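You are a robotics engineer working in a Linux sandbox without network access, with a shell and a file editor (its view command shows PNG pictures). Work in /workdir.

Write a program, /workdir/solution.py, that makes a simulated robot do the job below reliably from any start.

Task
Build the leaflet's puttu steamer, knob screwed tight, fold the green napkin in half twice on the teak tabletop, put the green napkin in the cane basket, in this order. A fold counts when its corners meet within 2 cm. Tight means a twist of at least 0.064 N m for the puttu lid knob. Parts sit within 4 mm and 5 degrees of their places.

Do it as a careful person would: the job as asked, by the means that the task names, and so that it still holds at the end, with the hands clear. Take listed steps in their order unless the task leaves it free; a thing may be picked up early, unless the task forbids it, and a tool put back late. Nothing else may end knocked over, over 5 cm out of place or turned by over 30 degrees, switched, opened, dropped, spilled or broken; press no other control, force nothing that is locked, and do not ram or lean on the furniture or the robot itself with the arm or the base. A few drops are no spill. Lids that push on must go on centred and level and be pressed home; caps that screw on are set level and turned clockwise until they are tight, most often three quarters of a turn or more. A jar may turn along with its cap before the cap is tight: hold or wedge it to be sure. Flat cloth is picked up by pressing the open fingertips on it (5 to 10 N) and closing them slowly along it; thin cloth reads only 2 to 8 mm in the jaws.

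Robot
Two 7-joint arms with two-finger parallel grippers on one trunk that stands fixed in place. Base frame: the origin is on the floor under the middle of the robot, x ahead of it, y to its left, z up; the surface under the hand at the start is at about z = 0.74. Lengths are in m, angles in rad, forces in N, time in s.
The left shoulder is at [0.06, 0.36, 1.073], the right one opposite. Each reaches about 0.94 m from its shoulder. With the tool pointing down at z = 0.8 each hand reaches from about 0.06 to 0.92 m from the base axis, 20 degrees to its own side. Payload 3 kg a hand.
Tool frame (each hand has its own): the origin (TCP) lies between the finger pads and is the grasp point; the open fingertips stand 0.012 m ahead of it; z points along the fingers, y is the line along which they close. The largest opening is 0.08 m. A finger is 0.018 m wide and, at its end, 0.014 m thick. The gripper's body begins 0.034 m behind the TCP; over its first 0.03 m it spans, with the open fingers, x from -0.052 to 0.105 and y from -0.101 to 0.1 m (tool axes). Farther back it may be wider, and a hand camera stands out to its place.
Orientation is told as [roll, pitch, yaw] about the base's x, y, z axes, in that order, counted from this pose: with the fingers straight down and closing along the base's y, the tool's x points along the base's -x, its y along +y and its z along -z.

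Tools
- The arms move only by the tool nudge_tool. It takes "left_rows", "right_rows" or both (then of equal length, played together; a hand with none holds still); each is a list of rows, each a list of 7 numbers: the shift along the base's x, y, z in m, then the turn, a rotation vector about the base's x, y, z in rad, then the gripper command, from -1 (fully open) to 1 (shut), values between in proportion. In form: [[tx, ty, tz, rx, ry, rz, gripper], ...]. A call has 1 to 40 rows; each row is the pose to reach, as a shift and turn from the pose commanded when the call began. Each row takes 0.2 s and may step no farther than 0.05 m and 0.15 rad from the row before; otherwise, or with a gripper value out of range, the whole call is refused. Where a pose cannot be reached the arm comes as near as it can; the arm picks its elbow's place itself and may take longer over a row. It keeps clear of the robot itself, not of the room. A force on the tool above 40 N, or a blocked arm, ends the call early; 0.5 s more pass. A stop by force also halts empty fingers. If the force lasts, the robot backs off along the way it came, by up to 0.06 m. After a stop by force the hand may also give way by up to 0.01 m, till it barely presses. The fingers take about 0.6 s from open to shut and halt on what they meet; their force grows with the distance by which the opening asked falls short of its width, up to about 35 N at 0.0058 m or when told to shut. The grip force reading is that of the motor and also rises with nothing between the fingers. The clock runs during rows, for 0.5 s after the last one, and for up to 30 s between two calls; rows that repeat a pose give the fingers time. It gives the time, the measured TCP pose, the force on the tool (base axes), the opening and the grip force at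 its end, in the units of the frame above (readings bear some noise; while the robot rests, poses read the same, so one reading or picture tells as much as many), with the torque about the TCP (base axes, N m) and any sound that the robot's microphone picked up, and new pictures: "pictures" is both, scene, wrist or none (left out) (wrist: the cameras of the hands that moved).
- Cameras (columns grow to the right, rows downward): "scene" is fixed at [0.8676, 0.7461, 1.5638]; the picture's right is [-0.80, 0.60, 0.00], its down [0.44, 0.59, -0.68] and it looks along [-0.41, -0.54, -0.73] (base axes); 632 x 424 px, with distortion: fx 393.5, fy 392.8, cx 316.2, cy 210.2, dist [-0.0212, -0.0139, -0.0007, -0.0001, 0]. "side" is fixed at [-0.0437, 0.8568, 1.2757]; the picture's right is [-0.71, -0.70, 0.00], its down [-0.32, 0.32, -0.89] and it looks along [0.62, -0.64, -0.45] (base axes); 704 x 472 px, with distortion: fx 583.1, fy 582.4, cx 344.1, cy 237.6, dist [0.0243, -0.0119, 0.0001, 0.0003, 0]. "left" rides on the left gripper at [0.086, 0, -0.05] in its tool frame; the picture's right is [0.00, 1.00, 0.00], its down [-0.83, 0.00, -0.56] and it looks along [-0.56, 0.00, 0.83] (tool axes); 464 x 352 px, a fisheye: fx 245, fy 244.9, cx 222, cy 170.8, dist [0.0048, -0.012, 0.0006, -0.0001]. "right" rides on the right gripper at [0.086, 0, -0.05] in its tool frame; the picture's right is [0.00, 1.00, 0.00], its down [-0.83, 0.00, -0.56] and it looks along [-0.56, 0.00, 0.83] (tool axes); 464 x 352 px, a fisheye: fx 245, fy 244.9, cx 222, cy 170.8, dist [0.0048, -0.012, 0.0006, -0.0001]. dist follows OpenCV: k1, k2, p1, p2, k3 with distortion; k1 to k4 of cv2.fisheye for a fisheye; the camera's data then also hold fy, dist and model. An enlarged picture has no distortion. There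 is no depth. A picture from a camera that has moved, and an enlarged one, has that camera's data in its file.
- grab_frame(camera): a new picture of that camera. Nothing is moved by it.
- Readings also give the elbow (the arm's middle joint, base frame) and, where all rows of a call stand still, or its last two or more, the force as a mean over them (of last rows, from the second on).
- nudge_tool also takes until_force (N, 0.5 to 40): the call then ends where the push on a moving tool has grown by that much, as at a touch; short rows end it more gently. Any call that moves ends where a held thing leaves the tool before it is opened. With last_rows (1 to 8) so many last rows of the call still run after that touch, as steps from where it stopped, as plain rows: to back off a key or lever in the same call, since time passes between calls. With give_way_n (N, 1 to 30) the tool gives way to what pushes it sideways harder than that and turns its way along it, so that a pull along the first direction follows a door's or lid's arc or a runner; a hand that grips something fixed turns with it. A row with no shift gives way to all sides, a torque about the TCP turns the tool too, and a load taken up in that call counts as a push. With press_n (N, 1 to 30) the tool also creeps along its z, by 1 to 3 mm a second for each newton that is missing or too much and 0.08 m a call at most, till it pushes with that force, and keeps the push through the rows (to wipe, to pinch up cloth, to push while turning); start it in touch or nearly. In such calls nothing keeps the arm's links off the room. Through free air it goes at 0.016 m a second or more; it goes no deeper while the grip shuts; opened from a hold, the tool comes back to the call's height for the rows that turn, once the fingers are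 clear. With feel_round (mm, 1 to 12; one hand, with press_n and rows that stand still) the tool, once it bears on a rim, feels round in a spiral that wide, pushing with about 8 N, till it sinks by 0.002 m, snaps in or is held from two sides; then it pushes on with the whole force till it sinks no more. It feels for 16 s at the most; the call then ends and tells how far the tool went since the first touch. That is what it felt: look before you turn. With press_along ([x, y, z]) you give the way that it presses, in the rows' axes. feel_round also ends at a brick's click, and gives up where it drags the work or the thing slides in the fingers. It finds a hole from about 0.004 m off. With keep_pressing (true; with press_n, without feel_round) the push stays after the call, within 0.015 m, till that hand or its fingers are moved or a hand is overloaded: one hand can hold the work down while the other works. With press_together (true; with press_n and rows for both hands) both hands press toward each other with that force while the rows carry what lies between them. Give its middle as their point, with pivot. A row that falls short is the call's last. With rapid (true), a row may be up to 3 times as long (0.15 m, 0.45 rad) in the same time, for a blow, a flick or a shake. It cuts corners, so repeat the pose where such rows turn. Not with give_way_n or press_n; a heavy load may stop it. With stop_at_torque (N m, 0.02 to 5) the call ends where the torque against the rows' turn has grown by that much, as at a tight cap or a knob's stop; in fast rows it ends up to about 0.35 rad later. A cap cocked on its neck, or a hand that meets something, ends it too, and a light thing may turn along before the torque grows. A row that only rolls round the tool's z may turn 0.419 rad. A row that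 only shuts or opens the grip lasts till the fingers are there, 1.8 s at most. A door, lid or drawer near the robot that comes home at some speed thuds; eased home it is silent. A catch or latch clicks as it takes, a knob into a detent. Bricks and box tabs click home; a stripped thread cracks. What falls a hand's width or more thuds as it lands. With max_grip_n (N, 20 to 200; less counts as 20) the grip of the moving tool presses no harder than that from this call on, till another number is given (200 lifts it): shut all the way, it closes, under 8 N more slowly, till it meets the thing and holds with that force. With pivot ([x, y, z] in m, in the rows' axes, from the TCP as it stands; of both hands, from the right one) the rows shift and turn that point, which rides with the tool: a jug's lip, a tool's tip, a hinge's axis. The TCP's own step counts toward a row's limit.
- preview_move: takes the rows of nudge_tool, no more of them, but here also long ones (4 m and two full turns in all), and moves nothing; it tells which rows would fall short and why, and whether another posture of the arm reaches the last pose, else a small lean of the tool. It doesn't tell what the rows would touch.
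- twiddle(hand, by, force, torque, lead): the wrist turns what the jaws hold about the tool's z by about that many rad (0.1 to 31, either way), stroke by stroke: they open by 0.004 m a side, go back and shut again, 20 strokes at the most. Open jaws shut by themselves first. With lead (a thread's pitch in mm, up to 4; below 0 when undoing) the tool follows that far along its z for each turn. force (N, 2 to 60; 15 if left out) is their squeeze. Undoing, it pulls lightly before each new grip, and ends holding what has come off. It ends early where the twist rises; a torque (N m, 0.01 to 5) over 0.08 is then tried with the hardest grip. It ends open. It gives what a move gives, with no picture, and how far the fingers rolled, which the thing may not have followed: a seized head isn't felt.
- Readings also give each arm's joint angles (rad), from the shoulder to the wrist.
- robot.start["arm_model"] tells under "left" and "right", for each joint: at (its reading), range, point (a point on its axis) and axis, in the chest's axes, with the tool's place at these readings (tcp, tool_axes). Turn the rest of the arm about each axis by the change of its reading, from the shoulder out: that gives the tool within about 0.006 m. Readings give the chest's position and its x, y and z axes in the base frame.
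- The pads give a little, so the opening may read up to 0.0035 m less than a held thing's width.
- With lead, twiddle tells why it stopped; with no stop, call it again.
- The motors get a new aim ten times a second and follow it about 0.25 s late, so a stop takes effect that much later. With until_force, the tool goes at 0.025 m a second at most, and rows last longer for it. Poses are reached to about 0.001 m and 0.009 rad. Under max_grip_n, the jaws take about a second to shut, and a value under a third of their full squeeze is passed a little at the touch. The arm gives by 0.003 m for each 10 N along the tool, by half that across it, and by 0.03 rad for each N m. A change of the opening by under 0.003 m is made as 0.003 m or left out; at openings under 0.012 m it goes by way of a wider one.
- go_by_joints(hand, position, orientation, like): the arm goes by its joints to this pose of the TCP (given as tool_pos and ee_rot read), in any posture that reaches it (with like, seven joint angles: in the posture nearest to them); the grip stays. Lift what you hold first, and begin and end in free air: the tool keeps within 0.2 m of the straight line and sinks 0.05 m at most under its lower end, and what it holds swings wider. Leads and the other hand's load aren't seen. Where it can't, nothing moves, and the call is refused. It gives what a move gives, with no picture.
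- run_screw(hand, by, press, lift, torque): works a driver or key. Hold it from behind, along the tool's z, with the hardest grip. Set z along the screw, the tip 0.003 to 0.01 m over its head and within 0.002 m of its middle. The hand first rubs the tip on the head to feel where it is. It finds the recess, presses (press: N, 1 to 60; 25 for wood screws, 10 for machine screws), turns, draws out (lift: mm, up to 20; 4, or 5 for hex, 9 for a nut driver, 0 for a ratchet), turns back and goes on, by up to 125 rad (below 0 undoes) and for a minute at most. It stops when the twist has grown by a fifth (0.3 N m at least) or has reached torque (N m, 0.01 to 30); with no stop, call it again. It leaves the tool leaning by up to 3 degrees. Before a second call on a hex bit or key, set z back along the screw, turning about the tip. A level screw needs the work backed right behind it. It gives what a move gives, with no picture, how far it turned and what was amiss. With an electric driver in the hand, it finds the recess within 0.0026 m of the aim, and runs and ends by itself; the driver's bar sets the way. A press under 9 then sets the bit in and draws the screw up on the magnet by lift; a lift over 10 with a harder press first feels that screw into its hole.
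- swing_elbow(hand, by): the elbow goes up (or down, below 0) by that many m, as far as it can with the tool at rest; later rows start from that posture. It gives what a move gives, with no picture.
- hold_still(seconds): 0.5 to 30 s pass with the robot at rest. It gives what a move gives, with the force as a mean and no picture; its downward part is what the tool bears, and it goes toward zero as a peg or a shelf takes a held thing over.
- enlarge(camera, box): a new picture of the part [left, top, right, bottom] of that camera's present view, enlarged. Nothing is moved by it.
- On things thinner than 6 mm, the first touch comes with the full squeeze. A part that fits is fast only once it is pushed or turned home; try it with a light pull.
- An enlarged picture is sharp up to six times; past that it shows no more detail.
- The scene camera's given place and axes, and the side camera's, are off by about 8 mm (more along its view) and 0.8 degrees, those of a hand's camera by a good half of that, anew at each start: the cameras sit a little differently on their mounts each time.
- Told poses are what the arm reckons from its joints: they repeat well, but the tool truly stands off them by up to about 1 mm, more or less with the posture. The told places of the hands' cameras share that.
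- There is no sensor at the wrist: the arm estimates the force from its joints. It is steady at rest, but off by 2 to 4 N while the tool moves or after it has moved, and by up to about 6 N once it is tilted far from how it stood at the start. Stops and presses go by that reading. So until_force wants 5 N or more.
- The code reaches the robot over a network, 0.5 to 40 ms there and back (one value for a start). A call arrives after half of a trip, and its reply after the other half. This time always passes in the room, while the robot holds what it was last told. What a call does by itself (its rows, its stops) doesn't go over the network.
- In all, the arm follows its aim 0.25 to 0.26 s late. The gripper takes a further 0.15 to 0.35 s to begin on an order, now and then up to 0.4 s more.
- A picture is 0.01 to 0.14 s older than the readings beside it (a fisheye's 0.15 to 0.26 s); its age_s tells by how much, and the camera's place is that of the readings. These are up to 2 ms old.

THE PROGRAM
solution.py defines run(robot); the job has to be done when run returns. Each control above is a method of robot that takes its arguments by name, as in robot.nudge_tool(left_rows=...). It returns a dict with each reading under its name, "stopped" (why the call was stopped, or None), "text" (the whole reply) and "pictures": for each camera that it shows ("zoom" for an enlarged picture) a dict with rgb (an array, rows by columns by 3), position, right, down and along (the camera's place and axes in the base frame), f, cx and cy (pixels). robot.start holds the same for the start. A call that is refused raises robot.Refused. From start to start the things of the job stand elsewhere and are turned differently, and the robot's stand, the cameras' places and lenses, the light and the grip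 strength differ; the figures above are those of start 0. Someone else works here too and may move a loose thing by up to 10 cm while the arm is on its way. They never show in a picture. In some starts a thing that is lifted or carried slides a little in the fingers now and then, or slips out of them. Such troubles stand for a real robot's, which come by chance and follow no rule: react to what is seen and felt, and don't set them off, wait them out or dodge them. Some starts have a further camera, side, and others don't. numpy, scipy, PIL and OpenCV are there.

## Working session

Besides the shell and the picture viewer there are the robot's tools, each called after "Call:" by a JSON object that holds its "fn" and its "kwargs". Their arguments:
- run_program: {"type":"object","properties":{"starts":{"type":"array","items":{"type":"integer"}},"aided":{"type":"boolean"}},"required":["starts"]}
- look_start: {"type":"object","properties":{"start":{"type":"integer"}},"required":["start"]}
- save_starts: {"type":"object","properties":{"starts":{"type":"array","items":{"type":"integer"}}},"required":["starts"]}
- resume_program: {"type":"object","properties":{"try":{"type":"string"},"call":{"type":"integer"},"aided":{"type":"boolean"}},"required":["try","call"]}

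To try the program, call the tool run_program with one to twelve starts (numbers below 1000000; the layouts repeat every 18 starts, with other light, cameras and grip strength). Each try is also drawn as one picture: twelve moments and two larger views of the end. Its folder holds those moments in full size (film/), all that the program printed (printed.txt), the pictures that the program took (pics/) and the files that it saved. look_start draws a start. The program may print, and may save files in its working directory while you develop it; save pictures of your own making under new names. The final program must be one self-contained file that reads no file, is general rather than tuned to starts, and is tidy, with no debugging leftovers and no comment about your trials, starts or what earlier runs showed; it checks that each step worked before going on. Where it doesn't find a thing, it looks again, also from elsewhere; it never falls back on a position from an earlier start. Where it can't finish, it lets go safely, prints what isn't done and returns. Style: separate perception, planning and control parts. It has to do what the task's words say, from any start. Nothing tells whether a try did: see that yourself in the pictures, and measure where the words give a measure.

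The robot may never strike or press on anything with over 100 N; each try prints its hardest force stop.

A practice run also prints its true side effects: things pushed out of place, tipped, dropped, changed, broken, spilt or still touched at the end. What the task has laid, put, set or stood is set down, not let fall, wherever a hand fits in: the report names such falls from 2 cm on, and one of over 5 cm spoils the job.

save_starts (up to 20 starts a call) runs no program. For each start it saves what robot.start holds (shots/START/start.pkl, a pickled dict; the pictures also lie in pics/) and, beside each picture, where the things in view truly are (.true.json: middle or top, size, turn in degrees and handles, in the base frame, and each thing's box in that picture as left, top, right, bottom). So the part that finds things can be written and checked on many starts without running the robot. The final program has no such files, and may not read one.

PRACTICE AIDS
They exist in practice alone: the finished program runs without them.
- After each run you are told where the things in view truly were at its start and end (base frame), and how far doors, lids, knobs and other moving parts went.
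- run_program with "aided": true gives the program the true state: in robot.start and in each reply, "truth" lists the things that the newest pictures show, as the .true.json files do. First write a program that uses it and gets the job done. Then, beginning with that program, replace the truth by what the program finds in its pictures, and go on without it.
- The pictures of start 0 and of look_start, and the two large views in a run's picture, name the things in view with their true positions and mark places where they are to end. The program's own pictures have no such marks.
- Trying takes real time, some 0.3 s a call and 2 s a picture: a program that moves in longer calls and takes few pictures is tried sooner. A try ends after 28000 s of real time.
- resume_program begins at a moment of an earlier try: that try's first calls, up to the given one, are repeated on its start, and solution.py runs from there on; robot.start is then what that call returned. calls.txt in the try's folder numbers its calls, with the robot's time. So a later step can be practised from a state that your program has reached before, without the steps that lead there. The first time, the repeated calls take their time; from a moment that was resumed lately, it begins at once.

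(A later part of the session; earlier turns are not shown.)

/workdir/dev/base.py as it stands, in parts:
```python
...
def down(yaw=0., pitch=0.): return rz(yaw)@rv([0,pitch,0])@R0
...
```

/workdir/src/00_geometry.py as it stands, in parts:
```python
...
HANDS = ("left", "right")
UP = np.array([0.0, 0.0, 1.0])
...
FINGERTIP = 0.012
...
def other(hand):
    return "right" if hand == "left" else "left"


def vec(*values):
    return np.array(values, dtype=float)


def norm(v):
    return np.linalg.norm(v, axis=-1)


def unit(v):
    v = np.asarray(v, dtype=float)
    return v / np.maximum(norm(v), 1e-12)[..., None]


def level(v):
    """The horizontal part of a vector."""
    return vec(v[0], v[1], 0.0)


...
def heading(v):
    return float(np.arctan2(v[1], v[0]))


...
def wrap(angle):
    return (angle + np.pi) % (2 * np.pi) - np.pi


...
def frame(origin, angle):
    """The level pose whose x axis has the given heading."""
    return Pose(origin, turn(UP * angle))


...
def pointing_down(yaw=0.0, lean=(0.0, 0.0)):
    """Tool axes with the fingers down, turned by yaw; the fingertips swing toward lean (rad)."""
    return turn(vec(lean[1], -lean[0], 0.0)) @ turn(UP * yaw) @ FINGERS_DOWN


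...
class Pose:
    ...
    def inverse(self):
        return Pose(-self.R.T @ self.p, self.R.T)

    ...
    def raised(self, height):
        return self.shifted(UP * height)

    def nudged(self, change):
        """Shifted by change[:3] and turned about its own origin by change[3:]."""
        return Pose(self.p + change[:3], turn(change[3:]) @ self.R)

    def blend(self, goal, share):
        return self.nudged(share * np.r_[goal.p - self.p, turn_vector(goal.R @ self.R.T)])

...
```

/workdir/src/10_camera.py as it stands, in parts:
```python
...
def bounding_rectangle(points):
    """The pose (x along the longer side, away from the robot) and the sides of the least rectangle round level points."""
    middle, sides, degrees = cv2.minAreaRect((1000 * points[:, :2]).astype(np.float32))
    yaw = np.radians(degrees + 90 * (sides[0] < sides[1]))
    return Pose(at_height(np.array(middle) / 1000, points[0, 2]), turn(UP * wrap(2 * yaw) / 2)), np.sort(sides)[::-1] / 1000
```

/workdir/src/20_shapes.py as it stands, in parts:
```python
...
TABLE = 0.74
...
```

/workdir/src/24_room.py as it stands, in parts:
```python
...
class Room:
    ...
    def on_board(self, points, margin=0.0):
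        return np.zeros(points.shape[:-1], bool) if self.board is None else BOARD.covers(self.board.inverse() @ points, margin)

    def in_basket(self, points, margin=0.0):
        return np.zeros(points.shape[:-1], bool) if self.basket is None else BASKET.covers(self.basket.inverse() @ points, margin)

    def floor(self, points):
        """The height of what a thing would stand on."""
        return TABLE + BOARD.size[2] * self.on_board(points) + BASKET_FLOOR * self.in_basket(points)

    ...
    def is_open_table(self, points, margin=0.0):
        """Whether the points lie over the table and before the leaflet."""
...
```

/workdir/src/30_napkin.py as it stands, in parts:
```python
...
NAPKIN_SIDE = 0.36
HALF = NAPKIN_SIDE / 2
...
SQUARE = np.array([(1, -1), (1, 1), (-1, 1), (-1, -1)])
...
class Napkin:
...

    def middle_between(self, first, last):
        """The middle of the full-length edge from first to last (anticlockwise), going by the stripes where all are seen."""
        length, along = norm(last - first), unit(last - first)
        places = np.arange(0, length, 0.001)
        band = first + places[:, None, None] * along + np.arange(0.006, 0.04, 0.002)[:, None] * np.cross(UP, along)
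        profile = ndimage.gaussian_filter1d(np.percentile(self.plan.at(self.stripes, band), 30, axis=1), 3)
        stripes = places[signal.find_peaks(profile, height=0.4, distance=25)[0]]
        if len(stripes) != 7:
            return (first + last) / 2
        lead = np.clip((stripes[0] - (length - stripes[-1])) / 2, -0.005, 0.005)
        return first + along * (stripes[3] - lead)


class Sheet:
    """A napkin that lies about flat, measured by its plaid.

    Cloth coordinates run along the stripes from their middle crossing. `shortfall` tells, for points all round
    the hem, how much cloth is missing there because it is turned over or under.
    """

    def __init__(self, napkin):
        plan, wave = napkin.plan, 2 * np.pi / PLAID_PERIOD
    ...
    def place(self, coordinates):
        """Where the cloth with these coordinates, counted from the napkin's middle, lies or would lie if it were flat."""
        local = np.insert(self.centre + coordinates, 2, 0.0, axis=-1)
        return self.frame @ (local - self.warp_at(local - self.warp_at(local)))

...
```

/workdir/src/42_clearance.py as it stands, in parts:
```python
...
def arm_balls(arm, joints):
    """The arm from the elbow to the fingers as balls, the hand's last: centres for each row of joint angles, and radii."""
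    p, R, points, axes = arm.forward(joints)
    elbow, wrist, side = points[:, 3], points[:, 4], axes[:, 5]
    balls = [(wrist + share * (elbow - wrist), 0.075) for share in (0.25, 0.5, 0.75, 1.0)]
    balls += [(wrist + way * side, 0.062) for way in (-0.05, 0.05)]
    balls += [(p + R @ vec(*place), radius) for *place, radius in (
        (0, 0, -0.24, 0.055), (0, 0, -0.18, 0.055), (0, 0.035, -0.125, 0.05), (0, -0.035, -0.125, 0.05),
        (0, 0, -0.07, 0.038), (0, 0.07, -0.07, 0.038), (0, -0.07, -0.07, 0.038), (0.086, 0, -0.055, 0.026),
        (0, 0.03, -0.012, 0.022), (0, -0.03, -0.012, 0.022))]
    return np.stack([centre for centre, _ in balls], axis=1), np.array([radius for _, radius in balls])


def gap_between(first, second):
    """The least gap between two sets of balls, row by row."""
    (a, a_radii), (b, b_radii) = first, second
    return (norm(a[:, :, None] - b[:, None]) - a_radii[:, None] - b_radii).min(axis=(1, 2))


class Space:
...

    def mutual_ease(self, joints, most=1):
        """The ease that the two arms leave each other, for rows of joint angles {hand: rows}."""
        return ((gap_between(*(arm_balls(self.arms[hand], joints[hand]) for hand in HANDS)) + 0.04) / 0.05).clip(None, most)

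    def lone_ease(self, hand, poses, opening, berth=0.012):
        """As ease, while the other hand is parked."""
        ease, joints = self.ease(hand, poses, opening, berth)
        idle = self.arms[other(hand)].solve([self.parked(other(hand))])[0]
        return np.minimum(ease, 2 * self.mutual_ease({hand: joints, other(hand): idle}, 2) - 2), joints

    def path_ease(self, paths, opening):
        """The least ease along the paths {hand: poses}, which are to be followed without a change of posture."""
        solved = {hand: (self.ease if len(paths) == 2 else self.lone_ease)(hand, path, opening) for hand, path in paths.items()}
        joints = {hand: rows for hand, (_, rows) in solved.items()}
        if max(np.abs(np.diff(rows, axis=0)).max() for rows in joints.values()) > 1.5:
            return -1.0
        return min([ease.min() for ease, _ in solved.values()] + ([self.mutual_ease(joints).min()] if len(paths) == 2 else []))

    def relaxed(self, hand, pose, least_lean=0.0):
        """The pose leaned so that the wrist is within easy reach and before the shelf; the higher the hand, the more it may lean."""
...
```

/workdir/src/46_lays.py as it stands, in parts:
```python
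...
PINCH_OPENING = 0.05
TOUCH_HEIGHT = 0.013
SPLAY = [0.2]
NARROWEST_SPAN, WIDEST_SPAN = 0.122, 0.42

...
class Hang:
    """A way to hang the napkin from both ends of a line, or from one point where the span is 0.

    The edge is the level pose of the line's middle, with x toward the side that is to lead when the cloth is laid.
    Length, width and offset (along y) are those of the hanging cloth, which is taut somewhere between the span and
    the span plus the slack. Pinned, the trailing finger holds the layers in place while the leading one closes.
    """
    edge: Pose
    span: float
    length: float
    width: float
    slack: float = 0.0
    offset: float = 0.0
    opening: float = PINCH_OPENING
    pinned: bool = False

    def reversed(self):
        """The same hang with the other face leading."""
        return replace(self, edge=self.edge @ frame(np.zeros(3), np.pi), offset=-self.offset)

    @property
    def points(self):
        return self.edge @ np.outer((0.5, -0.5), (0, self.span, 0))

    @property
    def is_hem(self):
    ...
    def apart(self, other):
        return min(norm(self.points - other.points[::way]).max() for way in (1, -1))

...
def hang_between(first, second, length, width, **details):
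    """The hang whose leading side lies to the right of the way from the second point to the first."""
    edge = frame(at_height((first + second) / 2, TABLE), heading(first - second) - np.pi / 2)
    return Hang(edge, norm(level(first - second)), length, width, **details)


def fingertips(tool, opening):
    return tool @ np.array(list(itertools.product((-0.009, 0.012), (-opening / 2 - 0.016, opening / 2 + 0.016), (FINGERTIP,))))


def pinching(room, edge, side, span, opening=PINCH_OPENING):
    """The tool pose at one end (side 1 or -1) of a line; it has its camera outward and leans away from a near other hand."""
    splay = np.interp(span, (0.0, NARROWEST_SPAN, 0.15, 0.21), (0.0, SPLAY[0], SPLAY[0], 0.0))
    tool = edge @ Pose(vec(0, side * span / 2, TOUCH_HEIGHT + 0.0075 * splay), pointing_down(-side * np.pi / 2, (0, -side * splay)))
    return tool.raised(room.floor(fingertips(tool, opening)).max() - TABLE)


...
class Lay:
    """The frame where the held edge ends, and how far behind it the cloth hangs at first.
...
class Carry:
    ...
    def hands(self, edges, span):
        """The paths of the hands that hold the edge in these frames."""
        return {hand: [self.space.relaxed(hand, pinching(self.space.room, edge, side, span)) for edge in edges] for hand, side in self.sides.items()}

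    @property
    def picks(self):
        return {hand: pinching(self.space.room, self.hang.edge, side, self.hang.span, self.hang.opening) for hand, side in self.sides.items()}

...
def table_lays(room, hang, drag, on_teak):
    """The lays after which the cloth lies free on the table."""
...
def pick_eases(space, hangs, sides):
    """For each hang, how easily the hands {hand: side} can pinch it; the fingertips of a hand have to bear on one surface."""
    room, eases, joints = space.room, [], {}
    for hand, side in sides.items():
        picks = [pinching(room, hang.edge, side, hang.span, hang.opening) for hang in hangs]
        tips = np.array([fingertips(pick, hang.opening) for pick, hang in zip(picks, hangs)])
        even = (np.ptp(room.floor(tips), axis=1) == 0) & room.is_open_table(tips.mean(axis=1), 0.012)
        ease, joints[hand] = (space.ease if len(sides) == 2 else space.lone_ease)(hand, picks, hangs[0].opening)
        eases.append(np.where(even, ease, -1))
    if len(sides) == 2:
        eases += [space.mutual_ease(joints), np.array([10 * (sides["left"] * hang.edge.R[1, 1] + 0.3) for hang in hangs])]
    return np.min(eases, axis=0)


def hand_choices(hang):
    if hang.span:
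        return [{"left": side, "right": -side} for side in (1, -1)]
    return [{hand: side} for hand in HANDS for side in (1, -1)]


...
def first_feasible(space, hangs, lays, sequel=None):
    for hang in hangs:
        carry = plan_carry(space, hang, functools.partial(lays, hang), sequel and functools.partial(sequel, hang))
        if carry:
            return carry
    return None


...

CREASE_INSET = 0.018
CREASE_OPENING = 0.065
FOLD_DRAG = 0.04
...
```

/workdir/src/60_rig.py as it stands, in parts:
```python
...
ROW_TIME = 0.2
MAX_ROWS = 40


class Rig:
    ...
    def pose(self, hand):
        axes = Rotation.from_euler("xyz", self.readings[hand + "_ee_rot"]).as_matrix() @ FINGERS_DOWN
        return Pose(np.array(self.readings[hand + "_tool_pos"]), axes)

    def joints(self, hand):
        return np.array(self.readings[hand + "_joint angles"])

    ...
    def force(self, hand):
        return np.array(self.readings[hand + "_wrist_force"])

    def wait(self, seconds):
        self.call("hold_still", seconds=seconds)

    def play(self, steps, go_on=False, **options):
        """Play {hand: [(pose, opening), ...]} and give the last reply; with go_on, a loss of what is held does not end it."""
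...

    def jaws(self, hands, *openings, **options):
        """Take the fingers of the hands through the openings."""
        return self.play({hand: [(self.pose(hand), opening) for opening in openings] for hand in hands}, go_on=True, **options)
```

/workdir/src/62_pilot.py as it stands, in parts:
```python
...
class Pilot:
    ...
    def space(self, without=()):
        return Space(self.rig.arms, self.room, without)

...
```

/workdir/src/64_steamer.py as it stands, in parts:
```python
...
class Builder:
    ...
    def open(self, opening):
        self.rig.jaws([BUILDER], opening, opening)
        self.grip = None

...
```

```bash
cd /workdir && cp -r src tmp/src_046 && python - <<'E'
import re
def sub(f,a,b,n=1):
    s=open(f).read(); assert s.count(a)>=1,(f,a); open(f,'w').write(s.replace(a,b) if n==0 else s.replace(a,b,n))
f='src/42_clearance.py'
sub(f,'''    balls = [(wrist + share * (elbow - wrist), 0.075) for share in (0.25, 0.5, 0.75, 1.0)]
    balls += [(wrist + way * side, 0.062) for way in (-0.05, 0.05)]
''','''    balls = [(wrist + share * (elbow - wrist) + offset * side, radius) for share, offset, radius in (
        (1.0, 0.0, 0.075), (0.75, 0.0, 0.075), (0.5, 0.02, 0.062), (0.25, 0.05, 0.062), (0.0, 0.065, 0.062), (0.0, -0.025, 0.062))]
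''')
sub(f,'''    def mutual_ease(self, joints, most=1):
        """The ease that the two arms leave each other, for rows of joint angles {hand: rows}."""
        return ((gap_between(*(arm_balls(self.arms[hand], joints[hand]) for hand in HANDS)) + 0.04) / 0.05).clip(None, most)
''','''    def mutual_ease(self, joints, least_gap=-0.002):
        """The ease that the two arms leave each other, for rows of joint angles {hand: rows}."""
        return ((gap_between(*(arm_balls(self.arms[hand], joints[hand]) for hand in HANDS)) - least_gap) / 0.03).clip(None, 1)
''')
sub(f,"2 * self.mutual_ease({hand: joints, other(hand): idle}, 2) - 2)","self.mutual_ease({hand: joints, other(hand): idle}, 0.012))")
f='src/46_lays.py'
sub(f,"SPLAY = [0.2]\n","")
sub(f,'''    the span plus the slack. Pinned, the trailing finger holds the layers in place while the leading one closes.
''','''    the span plus the slack. Pinned, the trailing finger holds the layers in place while the leading one closes.
    Hands that are near each other lean apart by the splay.
''')
sub(f,'''    pinned: bool = False

''','''    pinned: bool = False
    splay: float = 0.2

''')
sub(f,'''def pinching(room, edge, side, span, opening=PINCH_OPENING):
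    """The tool pose at one end (side 1 or -1) of a line; it has its camera outward and leans away from a near other hand."""
    splay = np.interp(span, (0.0, NARROWEST_SPAN, 0.15, 0.21), (0.0, SPLAY[0], SPLAY[0], 0.0))
    tool = edge @ Pose(vec(0, side * span / 2, TOUCH_HEIGHT + 0.0075 * splay), pointing_down(-side * np.pi / 2, (0, -side * splay)))
    return tool.raised(room.floor(fingertips(tool, opening)).max() - TABLE)
''','''def pinching(room, hang, side):
    """The tool pose, camera outward, at one end (side 1 or -1) of the hang's line."""
    splay = np.interp(hang.span, (0.0, NARROWEST_SPAN, 0.15, 0.21), (0.0, hang.splay, hang.splay, 0.0))
    tool = hang.edge @ Pose(vec(0, side * hang.span / 2, TOUCH_HEIGHT + 0.0075 * splay), pointing_down(-side * np.pi / 2, (0, -side * splay)))
    return tool.raised(room.floor(fingertips(tool, hang.opening)).max() - TABLE)
''')
sub(f,'''        return {hand: [self.space.relaxed(hand, pinching(self.space.room, edge, side, span)) for edge in edges] for hand, side in self.sides.items()}
''','''        hangs = [replace(self.hang, edge=edge, span=span) for edge in edges]
        return {hand: [self.space.relaxed(hand, pinching(self.space.room, hang, side)) for hang in hangs] for hand, side in self.sides.items()}
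''')
sub(f,"pinching(self.space.room, self.hang.edge, side, self.hang.span, self.hang.opening)","pinching(self.space.room, self.hang, side)")
sub(f,"pinching(room, hang.edge, side, hang.span, hang.opening)","pinching(room, hang, side)")
s=open(f).read(); i=s.index('CREASE_INSET = 0.018')
s=s[:i]+'''CREASE_INSET, FOLD_DRAG = 0.018, 0.04
LOOP, LOOP_OPENING = 0.036, 0.045
SWEEP, SWEEP_OPENING = 0.04, 0.04
CORNER_INSET = [0.02]


def along(edge, ahead, height=0.0):
    return edge @ frame(vec(ahead, 0, height), 0)


def edge_hang(edge, span, splay):
    """The hang from loops of all layers at an edge, given as a level pose with x outward."""
    return Hang(along(edge, LOOP_OPENING / 2 - LOOP), span, HALF - 0.025, HALF, opening=LOOP_OPENING, pinned=True, splay=splay)


@dataclass(frozen=True, eq=False)
class Turnover(Carry):
    """A fold made by carrying the held edge over onto the opposite one; the lay's end is where the pinches come down.

    First the napkin is drawn back by the lay's run, which brings a far edge within reach.
    """

    @property
    def start(self):
        return along(self.hang.edge, self.lay.run - self.hang.opening / 2)

    @property
    def hoist(self):
        return self.hands([along(self.start, -self.lay.run, 0.02), along(self.start, 0, 0.025), along(self.start, -0.016, 0.055)], self.hang.span)

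    def descent(self, span):
        radius = norm(self.lay.end.p - self.start.p) / 2
        angles = np.linspace(0, np.pi, 11)[2:-1]
        shares = 1 - 0.1 * np.sin(angles)
        arc = [self.start.blend(self.lay.end, (1 - share * np.cos(angle)) / 2).raised(radius * share * np.sin(angle)) for angle, share in zip(angles, shares)]
        return self.hands([*arc, along(self.lay.end, 0.003, 0.02), self.lay.end.raised(0.005)], span)

    @property
    def sweep_end(self):
        """The hang of the hands once they have opened and brushed the loops out."""
        return replace(self.hang, edge=along(self.lay.end, -SWEEP - SWEEP_OPENING / 2), opening=SWEEP_OPENING)

    @property
    def fold(self):
        return self.start.blend(self.lay.end, 0.5)


def turnovers(space, taken, target, span, splay, drag):
    """The turnovers from one edge to the other, for both ways of giving out the hands; x points from the target to the edge taken."""
    hang, lay = edge_hang(taken, span, splay), Lay(along(target, LOOP + drag), drag)
    return [Turnover(space, hang, sides, lay) for sides in hand_choices(hang)]


def turnover_eases(space, options):
    """For each turnover, all of which give out the hands alike, the ease of its pinches and of its end."""
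    room, sides = space.room, options[0].sides
    ease = pick_eases(space, [option.hang for option in options], sides)
    lying = np.array([option.fold @ option.hang.footprint for option in options])
    ease[(room.on_board(lying, 0.005) | room.in_basket(lying, 0.005) | ~room.is_open_table(lying)).any(axis=1)] = -1
    open_ones = np.flatnonzero(ease > 0)
    if len(open_ones):
        ease[open_ones] = np.minimum(ease[open_ones], pick_eases(space, [options[i].sweep_end for i in open_ones], sides))
    return ease


def plan_first_fold(space, sheet):
    """The fold hung from a midline, laid on the teak where the second fold can be made."""
    def sequel(_, lays):
        best = np.full(len(lays), -np.inf)
        for way, drag in itertools.product((1, -1), (0.0, 0.08)):
            middles = [lay.end @ frame(vec(0.02 - HALF / 2, 0, 0), way * np.pi / 2) for lay in lays]
            for options in zip(*(turnovers(space, along(middle, HALF), along(middle, -HALF), 0.14, 0.1, drag) for middle in middles)):
                ease = turnover_eases(space, options)
                best = np.maximum(best, np.where(ease > 0, 3 * ease.clip(None, 0.6) - 5 * drag, -np.inf))
        return best

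    lines = [sheet.place(np.outer((HALF, -HALF), axis) * way) for axis in np.eye(2) for way in (1, -1)]
    hangs = [hang_between(*line, HALF + FINGERTIP - PINCH_OPENING / 2, NAPKIN_SIDE) for line in lines]
    hangs = [replace(hang, span=hang.span - 2 * CREASE_INSET) for hang in hangs]
    return first_feasible(space, hangs, lambda hang: table_lays(space.room, hang, FOLD_DRAG, True), sequel)


def plan_second_fold(space, napkin, fold, shunned):
    """The turnover of a napkin whose first fold faces the x of that frame; it brings the loose corners exactly together."""
    ends = napkin.corners_round(fold)[[[3, 0], [2, 1]]]
    ranked = []
    for (taken, target), splay, drag in itertools.product((ends, ends[::-1]), (0.0, 0.1, 0.2), (0.0, 0.04, 0.08, 0.12)):
        span = norm(taken[1] - taken[0]) - CORNER_INSET[0] - 0.012
        edges = []
        for loose, joined in (taken, target):
            across = unit(joined - loose)
            outward = np.cross(across, UP) * np.sign(np.cross(across, UP) @ (taken[0] - target[0]))
            edges.append(frame(loose + across * (CORNER_INSET[0] + span / 2), heading(outward)))
        for option in turnovers(space, *edges, span, splay, drag):
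            ease = turnover_eases(space, [option])[0]
            if ease > 0:
                tried = sum(option.hang.apart(hang) < 0.06 for hang in shunned)
                ranked.append((3 * min(ease, 0.4) - 5 * splay - 5 * drag - tried, option))
    for _, option in sorted(ranked, key=lambda entry: -entry[0]):
        hoist, descent = option.hoist, option.descent(option.hang.span)
        if space.path_ease({hand: hoist[hand] + descent[hand] for hand in HANDS}, 0.0) > 0:
            return option
    return None


def plan_stowing(space, napkin, fold):
    """The carry that takes the folded napkin by its last fold, which faces the x of that frame, into the basket."""
    first, second = napkin.corners_round(fold)[:2]
    edge = frame((first + second) / 2, heading(second - first) - np.pi / 2)
    hangs = [edge_hang(edge, max(norm(second - first) - 2 * CREASE_INSET, NARROWEST_SPAN), splay) for splay in (0.1, 0.2)]
    lays = [Lay(space.room.basket @ frame(np.zeros(3), quarter * np.pi / 2 + skew) @ frame(vec(reach, side, 0), 0), HALF + 0.035,
                -2 * abs(skew) - 10 * abs(side) + 10 * reach)
            for quarter in range(4) for skew in (-0.2, -0.1, 0, 0.1, 0.2) for side in (-0.01, 0, 0.01) for reach in (0.05, 0.058)]
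    return first_feasible(space, hangs, lambda _: lays)


'''
open(f,'w').write(s)
f='src/30_napkin.py'
s=open(f).read(); i=s.index('    def middle_between'); j=s.index('class Sheet')
s=s[:i]+'''    def corners_round(self, facing):
        """The corners of a folded napkin, anticlockwise; the first two end the side that faces the x of that frame."""
        middle = bounding_rectangle(self.outline)[0]
        middle = frame(middle.p, heading(facing.R[:, 0]) + wrap(4 * (heading(middle.R[:, 0]) - heading(facing.R[:, 0]))) / 4)
        corners = []
        for signs in SQUARE:
            local = (middle.inverse() @ self.outline)[:, :2] * signs
            depths = local.max(axis=0) - local
            beside = [(depths[:, 1 - axis] > 0.008) & (depths[:, 1 - axis] < 0.045) & (depths[:, axis] < 0.06) for axis in (0, 1)]
            corners.append([*(signs * [np.percentile(local[near, axis], 75) if near.any() else local[:, axis].max() for axis, near in enumerate(beside)]), 0])
        return middle @ np.array(corners)


'''+s[j:]
open(f,'w').write(s)
f='src/60_rig.py'
sub(f,'''    def wait(self, seconds):''','''    def torque(self, hand):
        return np.array(self.readings[hand + "_wrist_torque"])

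    def wait(self, seconds):''')
sub(f,'''    def jaws(self, hands, *openings, **options):''','''    def bear_down(self, hands, force):
        """Press the fingertips, which stand just over a surface, on it step by step until both of a hand bear alike."""
        unloaded = {hand: (self.force(hand), self.torque(hand)) for hand in hands}
        for step in range(10):
            goals, settled = {}, True
            for hand, (idle_force, idle_torque) in unloaded.items():
                across = level(self.pose(hand).R[:, 0])
                missing, tipping = force - (self.force(hand) - idle_force)[2], (self.torque(hand) - idle_torque) @ across
                depth = 0.002 if missing > force - 1.5 and step < 2 else np.clip(missing / ARM_STIFFNESS, -0.001, 0.0012)
                goals[hand] = [(self.pose(hand).nudged(np.r_[-UP * depth, across * tipping * WRIST_GIVE]), self.opening[hand])]
                settled &= abs(missing) < 0.25 * force and abs(tipping) < 0.06
            if settled:
                return
            self.play(goals, go_on=True)

    def jaws(self, hands, *openings, **options):''')
sub(f,"MAX_ROWS = 40\n","MAX_ROWS = 40\nARM_STIFFNESS, WRIST_GIVE = 6000, 0.045\n")
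E
grep -n "BASKET\b\|BASKET_FLOOR" src/20_shapes.py; sed -n 1,75p src/10_camera.py
```

```text
141:BASKET = Slab("basket", vec(0.25, 0.25, 0.035))
142:BASKET_FLOOR = 0.005
# ---------------------------------------------------------------------------
# Perception: cameras
# ---------------------------------------------------------------------------

BRIGHTNESS, WARMTH, YELLOWNESS = range(3)
TEAK = vec(0.0, 0.76, -0.02)
LEAST_WARMTH = 0.45
CAMERA_MOUNT = vec(0.086, 0.0, -0.05)
CAMERA_SLANT = np.radians(34.2)


@dataclass
class Mount:
    """What is known of a hand camera: its shift and turn off the told place, in its own axes, and its colour cast."""
    error: np.ndarray = field(default_factory=lambda: np.zeros(6))
    cast: np.ndarray = field(default_factory=lambda: np.zeros(3))


class View:
    """One picture with its camera; `tool` is the pose of the hand that carries the camera."""

    def __init__(self, picture, tool, opening, mount):
        self.rgb = picture["rgb"]
        self.size = np.array(self.rgb.shape[1::-1])
        self.focal = vec(picture["f"], picture.get("fy", picture["f"]))
        self.centre = vec(picture["cx"], picture["cy"])
        self.fisheye = picture["dist"] if picture.get("model") == "fisheye" else None
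        axes = np.array([picture["right"], picture["down"], picture["along"]]).T
        self.told = Pose(tool @ CAMERA_MOUNT, Rotation.from_matrix(axes).as_matrix())
        self.tool, self.opening, self.mount = tool, opening, mount

    def camera(self, error=None):
        error = self.mount.error if error is None else error
        return self.told @ Pose(error[:3], turn(error[3:]))

    def project(self, points, error=None):
        camera = self.camera(error)
        local = (np.asarray(points) - camera.p) @ camera.R
        flat = local[..., :2] / np.maximum(local[..., 2:], 1e-3)
        if self.fisheye is not None:
            radius = norm(flat)[..., None] + 1e-12
            angle = np.arctan(radius)
            flat = flat / radius * angle * np.polyval([*self.fisheye[::-1], 1.0], angle ** 2)
        return self.centre + self.focal * flat

    def pixels_per_metre(self, points):
        return self.focal[0] / norm(points - self.told.p)

    def raw_colours(self):
        red, green, blue = cv2.split(np.log(cv2.GaussianBlur(self.rgb.astype(np.float32), (0, 0), 0.8) + 4))
        return cv2.merge([green, red - blue, 2 * green - red - blue])

    @property
    def colours(self):
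        """Brightness, warmth and yellowness of each pixel, on a logarithmic scale."""
        return self.raw_colours - self.mount.cast.astype(np.float32)

    def hidden(self):
        """A mask of the border and of what the gripper hides."""
        mask = np.pad(np.zeros(self.size[::-1] - 4, np.uint8), 2, constant_values=255)
        hiding = [*hand_boxes(self.opening)[:4] + [[-0.0015], [0.0015]], [(-0.03, -0.102, -0.07), (0.028, 0.102, -0.034)]]
        for box in hiding:
            corners = self.tool @ np.array(list(itertools.product(*np.transpose(box))))
            cv2.fillConvexPoly(mask, cv2.convexHull(self.project(corners).clip(-9999, 9999).astype(np.int32)), 255)
        return mask | cv2.morphologyEx((self.rgb.max(axis=2) == 0).astype(np.uint8), cv2.MORPH_OPEN, np.ones((9, 9), np.uint8))

    def sees(self, pixels):
        return sample(self.hidden, pixels) == 0


def sample(image, pixels):
    """The image's values at the pixels, interpolated."""
    flat = np.asarray(pixels, dtype=np.float32).reshape(-1, 2).clip(-9999, 9999)
```

```bash
cd /workdir; ls src; wc -l src/*.py; cat dev/exp.sh; cat src/66_cloth.py
```

```text
00_geometry.py
10_camera.py
20_shapes.py
22_fit.py
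24_room.py
30_napkin.py
40_kinematics.py
42_clearance.py
44_grasps.py
46_lays.py
60_rig.py
62_pilot.py
64_steamer.py
66_cloth.py
   127 src/00_geometry.py
   122 src/10_camera.py
   146 src/20_shapes.py
    90 src/22_fit.py
   277 src/24_room.py
   177 src/30_napkin.py
    57 src/40_kinematics.py
   184 src/42_clearance.py
   192 src/44_grasps.py
   449 src/46_lays.py
   124 src/60_rig.py
   139 src/62_pilot.py
   281 src/64_steamer.py
   178 src/66_cloth.py
  2543 total
#!/bin/bash
# solution.py = all sources + debug helpers + experiment from stdin
cd /workdir; cat src/*.py dev/dbg.py - > solution.py; python3 -m py_compile solution.py
# ---------------------------------------------------------------------------
# Control: the napkin
# ---------------------------------------------------------------------------

PINCH_FORCE, TAUT_FORCE = 7, 5
LEAST_CLOTH, MOST_CLOTH = 0.0008, 0.006
PARTING = 0.024
MOST_MOVES = 14


class Folder:
    """Spreads the napkin, folds it and puts it in the basket.

    Every move hangs the cloth from pinches and lays it down again. A fold is made by hanging it from the ends
    of the fold's line, so that the halves hang level and no corner has to be touched.
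    """

    def __init__(self, pilot):
        self.pilot, self.rig, self.room = pilot, pilot.rig, pilot.room
        self.folds, self.last_fold, self.shunned = 0, None, []

    def see(self, points):
        self.view = self.pilot.look(points, 0.07, (0.52, 0.46, 0.58), (1.5, 1.35, 1.2))
        napkin = Napkin(Plan(self.view, points.min(axis=0) - 0.09, points.max(axis=0) + 0.09, TABLE + 0.002), self.room.front)
        self.room.napkin = napkin.outline[::10]
        return napkin

    def look(self):
        """The napkin as it lies now, sought where it was last known to be and then over the whole table."""
        sightings = itertools.chain([self.room.napkin], map(rough_napkin, self.pilot.overviews()))
        for points in filter(len, sightings):
            with contextlib.suppress(StepFailed):
                for _ in range(2):
                    napkin = self.see(points)
                    if napkin.whole:
                        return napkin
                    points = self.room.napkin
        raise StepFailed("the napkin cannot be seen whole")

    def find_basket(self):
        room = self.room
        room.basket = find_basket(self.pilot.look(room.basket @ (BASKET.corners * (1.3, 1.3, 1)), 0.08, (0.52, 0.46, 0.58), (1.5, 1.35, 1.2, 1.05)))

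    def approach(self, picks, opening):
        """Bring the open hands just over their pinches; two hands come in from their own sides."""
        rig, space = self.rig, self.pilot.space()
        if len(picks) == 1:
            self.pilot.park(other(*picks))
        for hand, pick in picks.items():
            aside = (vec(0, 0.06 if hand == "left" else -0.06, 0) + 0.05 * level(pick.R[:, 0])) * (len(picks) - 1)
            options = [space.lifted(hand, pick.shifted(aside * share), height) for share in (1, 0.5, 0) for height in (0.9, 0.98, 0.85)]
            self.pilot.travel(hand, options[np.argmax(space.ease(hand, options, FULL_OPENING)[0].clip(None, 0.5))])
        rig.opening.update({hand: opening for hand in picks})
        rig.glide({hand: [pick.raised(0.06)] for hand, pick in picks.items()})

    def work_jaws(self, hands, openings, ahead, **options):
        """Take the fingers through the openings; the hands follow along ahead, so that the trailing fingers stay in place."""
        rig = self.rig
        rig.play({hand: [(rig.pose(hand).shifted(ahead * (opening - rig.opening[hand]) / 2), opening) for opening in openings] for hand in hands},
                 go_on=True, **options)

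    def pinch(self, carry):
        """Press the fingertips on the cloth and close them."""
        rig, hang, picks = self.rig, carry.hang, carry.picks
        rig.glide({hand: [pick.raised(0.004)] for hand, pick in picks.items()}, speed=0.12)
        rig.jaws(picks, *[hang.opening] * 4, press_n=PINCH_FORCE)
        openings = np.linspace(hang.opening, 0.014, int(hang.opening / 0.009) + 3 * hang.pinned)[1:]
        self.work_jaws(picks, [*openings, 0.0, 0.0], hang.edge.R[:, 0] * hang.pinned, press_n=PINCH_FORCE)
        for _ in range(3):
            if max(map(rig.width, picks)) > MOST_CLOTH:
                rig.jaws(picks, 0.0, 0.0)
        if not self.holding(picks):
            raise StepFailed("a pinch came up empty")

    def holding(self, hands):
        return all(self.rig.width(hand) > LEAST_CLOTH for hand in hands)

    def draw_taut(self, carry):
        """Part the hands till the held edge pulls; gives the span at which it is straight but not strained."""
        rig = self.rig
        tops = {hand: path[:1] for hand, path in carry.descent(carry.widest_span()).items()}
        pulled = rig.follow(tops, speed=0.02, until_force=TAUT_FORCE)["stopped"]
        return max(carry.hang.span, norm(rig.pose("left").p - rig.pose("right").p) - 0.015 * bool(pulled))

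    def let_go(self, hands, ahead):
        """Open the fingers and lift them off."""
        rig = self.rig
        self.work_jaws(hands, (0.014, PARTING, PARTING), ahead)
        rig.follow({hand: [rig.pose(hand).raised(0.05)] for hand in hands}, speed=0.1)
        rig.opening.update({hand: FULL_OPENING for hand in hands})
        rig.follow({hand: [rig.pose(hand).shifted(0.04 * level(rig.pose(hand).R[:, 0]) + UP * 0.08)] for hand in hands})

    def miss(self, paths, stop):
        return max(norm(path[stop].p - self.rig.pose(hand).p) for hand, path in paths.items())

    def put_back(self, trail):
        """Take the hands back down the trail that they came by, from the nearest of its stops."""
        nearest = min(range(len(next(iter(trail.values())))), key=lambda stop: self.miss(trail, stop))
        self.rig.follow({hand: path[max(0, nearest - 1)::-1] for hand, path in trail.items()}, speed=0.12, go_on=True)

    def carry_out(self, carry):
        """Take the napkin up and lay it down as planned; if that fails, it is set down and let go."""
        rig, hang, hands, hoist = self.rig, carry.hang, list(carry.sides), carry.hoist
        ahead = np.zeros(3)
        self.approach(carry.picks, hang.opening)
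        try:
            self.pinch(carry)
            rig.follow(hoist, speed=0.16, rest=4, go_on=True)
            descent = carry.descent(self.draw_taut(carry) if hang.slack and self.holding(hands) and self.miss(hoist, -1) < 0.01 else hang.span)
            rig.follow(descent, speed=0.12, rest=1, go_on=True)
            if self.miss(descent, -1) > 0.02:
                self.put_back({hand: [carry.picks[hand].raised(0.015), *hoist[hand], *descent[hand]] for hand in hands})
                raise StepFailed("the hands could not follow their way")
            self.room.napkin, ahead = carry.lay.end @ hang.footprint, carry.lay.end.R[:, 0]
            if not self.holding(hands):
                raise StepFailed("the napkin slipped out of the fingers")
        finally:
            self.let_go(hands, ahead)

    def relay(self, carry):
        """Lay the napkin out anew; the next hang has to be another one than this."""
        if carry is None:
            self.shunned = []
            raise StepFailed("the hands have no room to take the napkin")
        self.shunned.append(carry.hang)
        self.carry_out(carry)
        self.shunned = [replace(carry.hang, edge=carry.lay.end)]

    def improve(self, napkin):
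        """One move on a napkin that is not folded: spread it, open its corners or, once it is flat, fold it."""
        space, carry = self.pilot.space(), None
        if napkin.is_folded(0):
            sheet = Sheet(napkin)
            carry = None if sheet.faults.any() else plan_first_fold(space, sheet)
            if carry:
                self.carry_out(carry)
                self.folds, self.shunned = 1, []
                return
            carry = plan_smoothing(space, sheet, self.shunned)
        self.relay(carry or plan_spreading(space, napkin, self.shunned))

    def advance(self):
        """Look at the napkin and make the next move; tells whether it lies folded in the basket."""
        napkin = self.look()
        if self.folds and not napkin.is_folded(self.folds):
            print("The napkin does not lie neatly folded, so it is spread again.")
            self.folds = 0
        if self.folds == 0:
            self.improve(napkin)
        elif self.folds == 1:
            carry = plan_second_fold(self.pilot.space(), napkin)
            if carry is None:
                self.folds = 0
                raise StepFailed("the hands have no room for the second fold")
            self.carry_out(carry)
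            self.folds, self.last_fold = 2, carry.lay.end
        else:
            self.find_basket()
            if self.room.in_basket(napkin.outline).all():
                return True
            carry = plan_stowing(self.pilot.space(), napkin, self.last_fold)
            if carry is None:
                self.folds = 0
                raise StepFailed("the hands have no room to put the napkin in the basket")
            self.carry_out(carry)
            self.last_fold = carry.lay.end
        return False

    def fold_and_stow(self):
        for _ in range(MOST_MOVES):
            try:
                if self.advance():
                    return
            except StepFailed as trouble:
                print(f"Handling the napkin: {trouble}.")
        raise StepFailed("the napkin did not come to lie folded in the basket")
```

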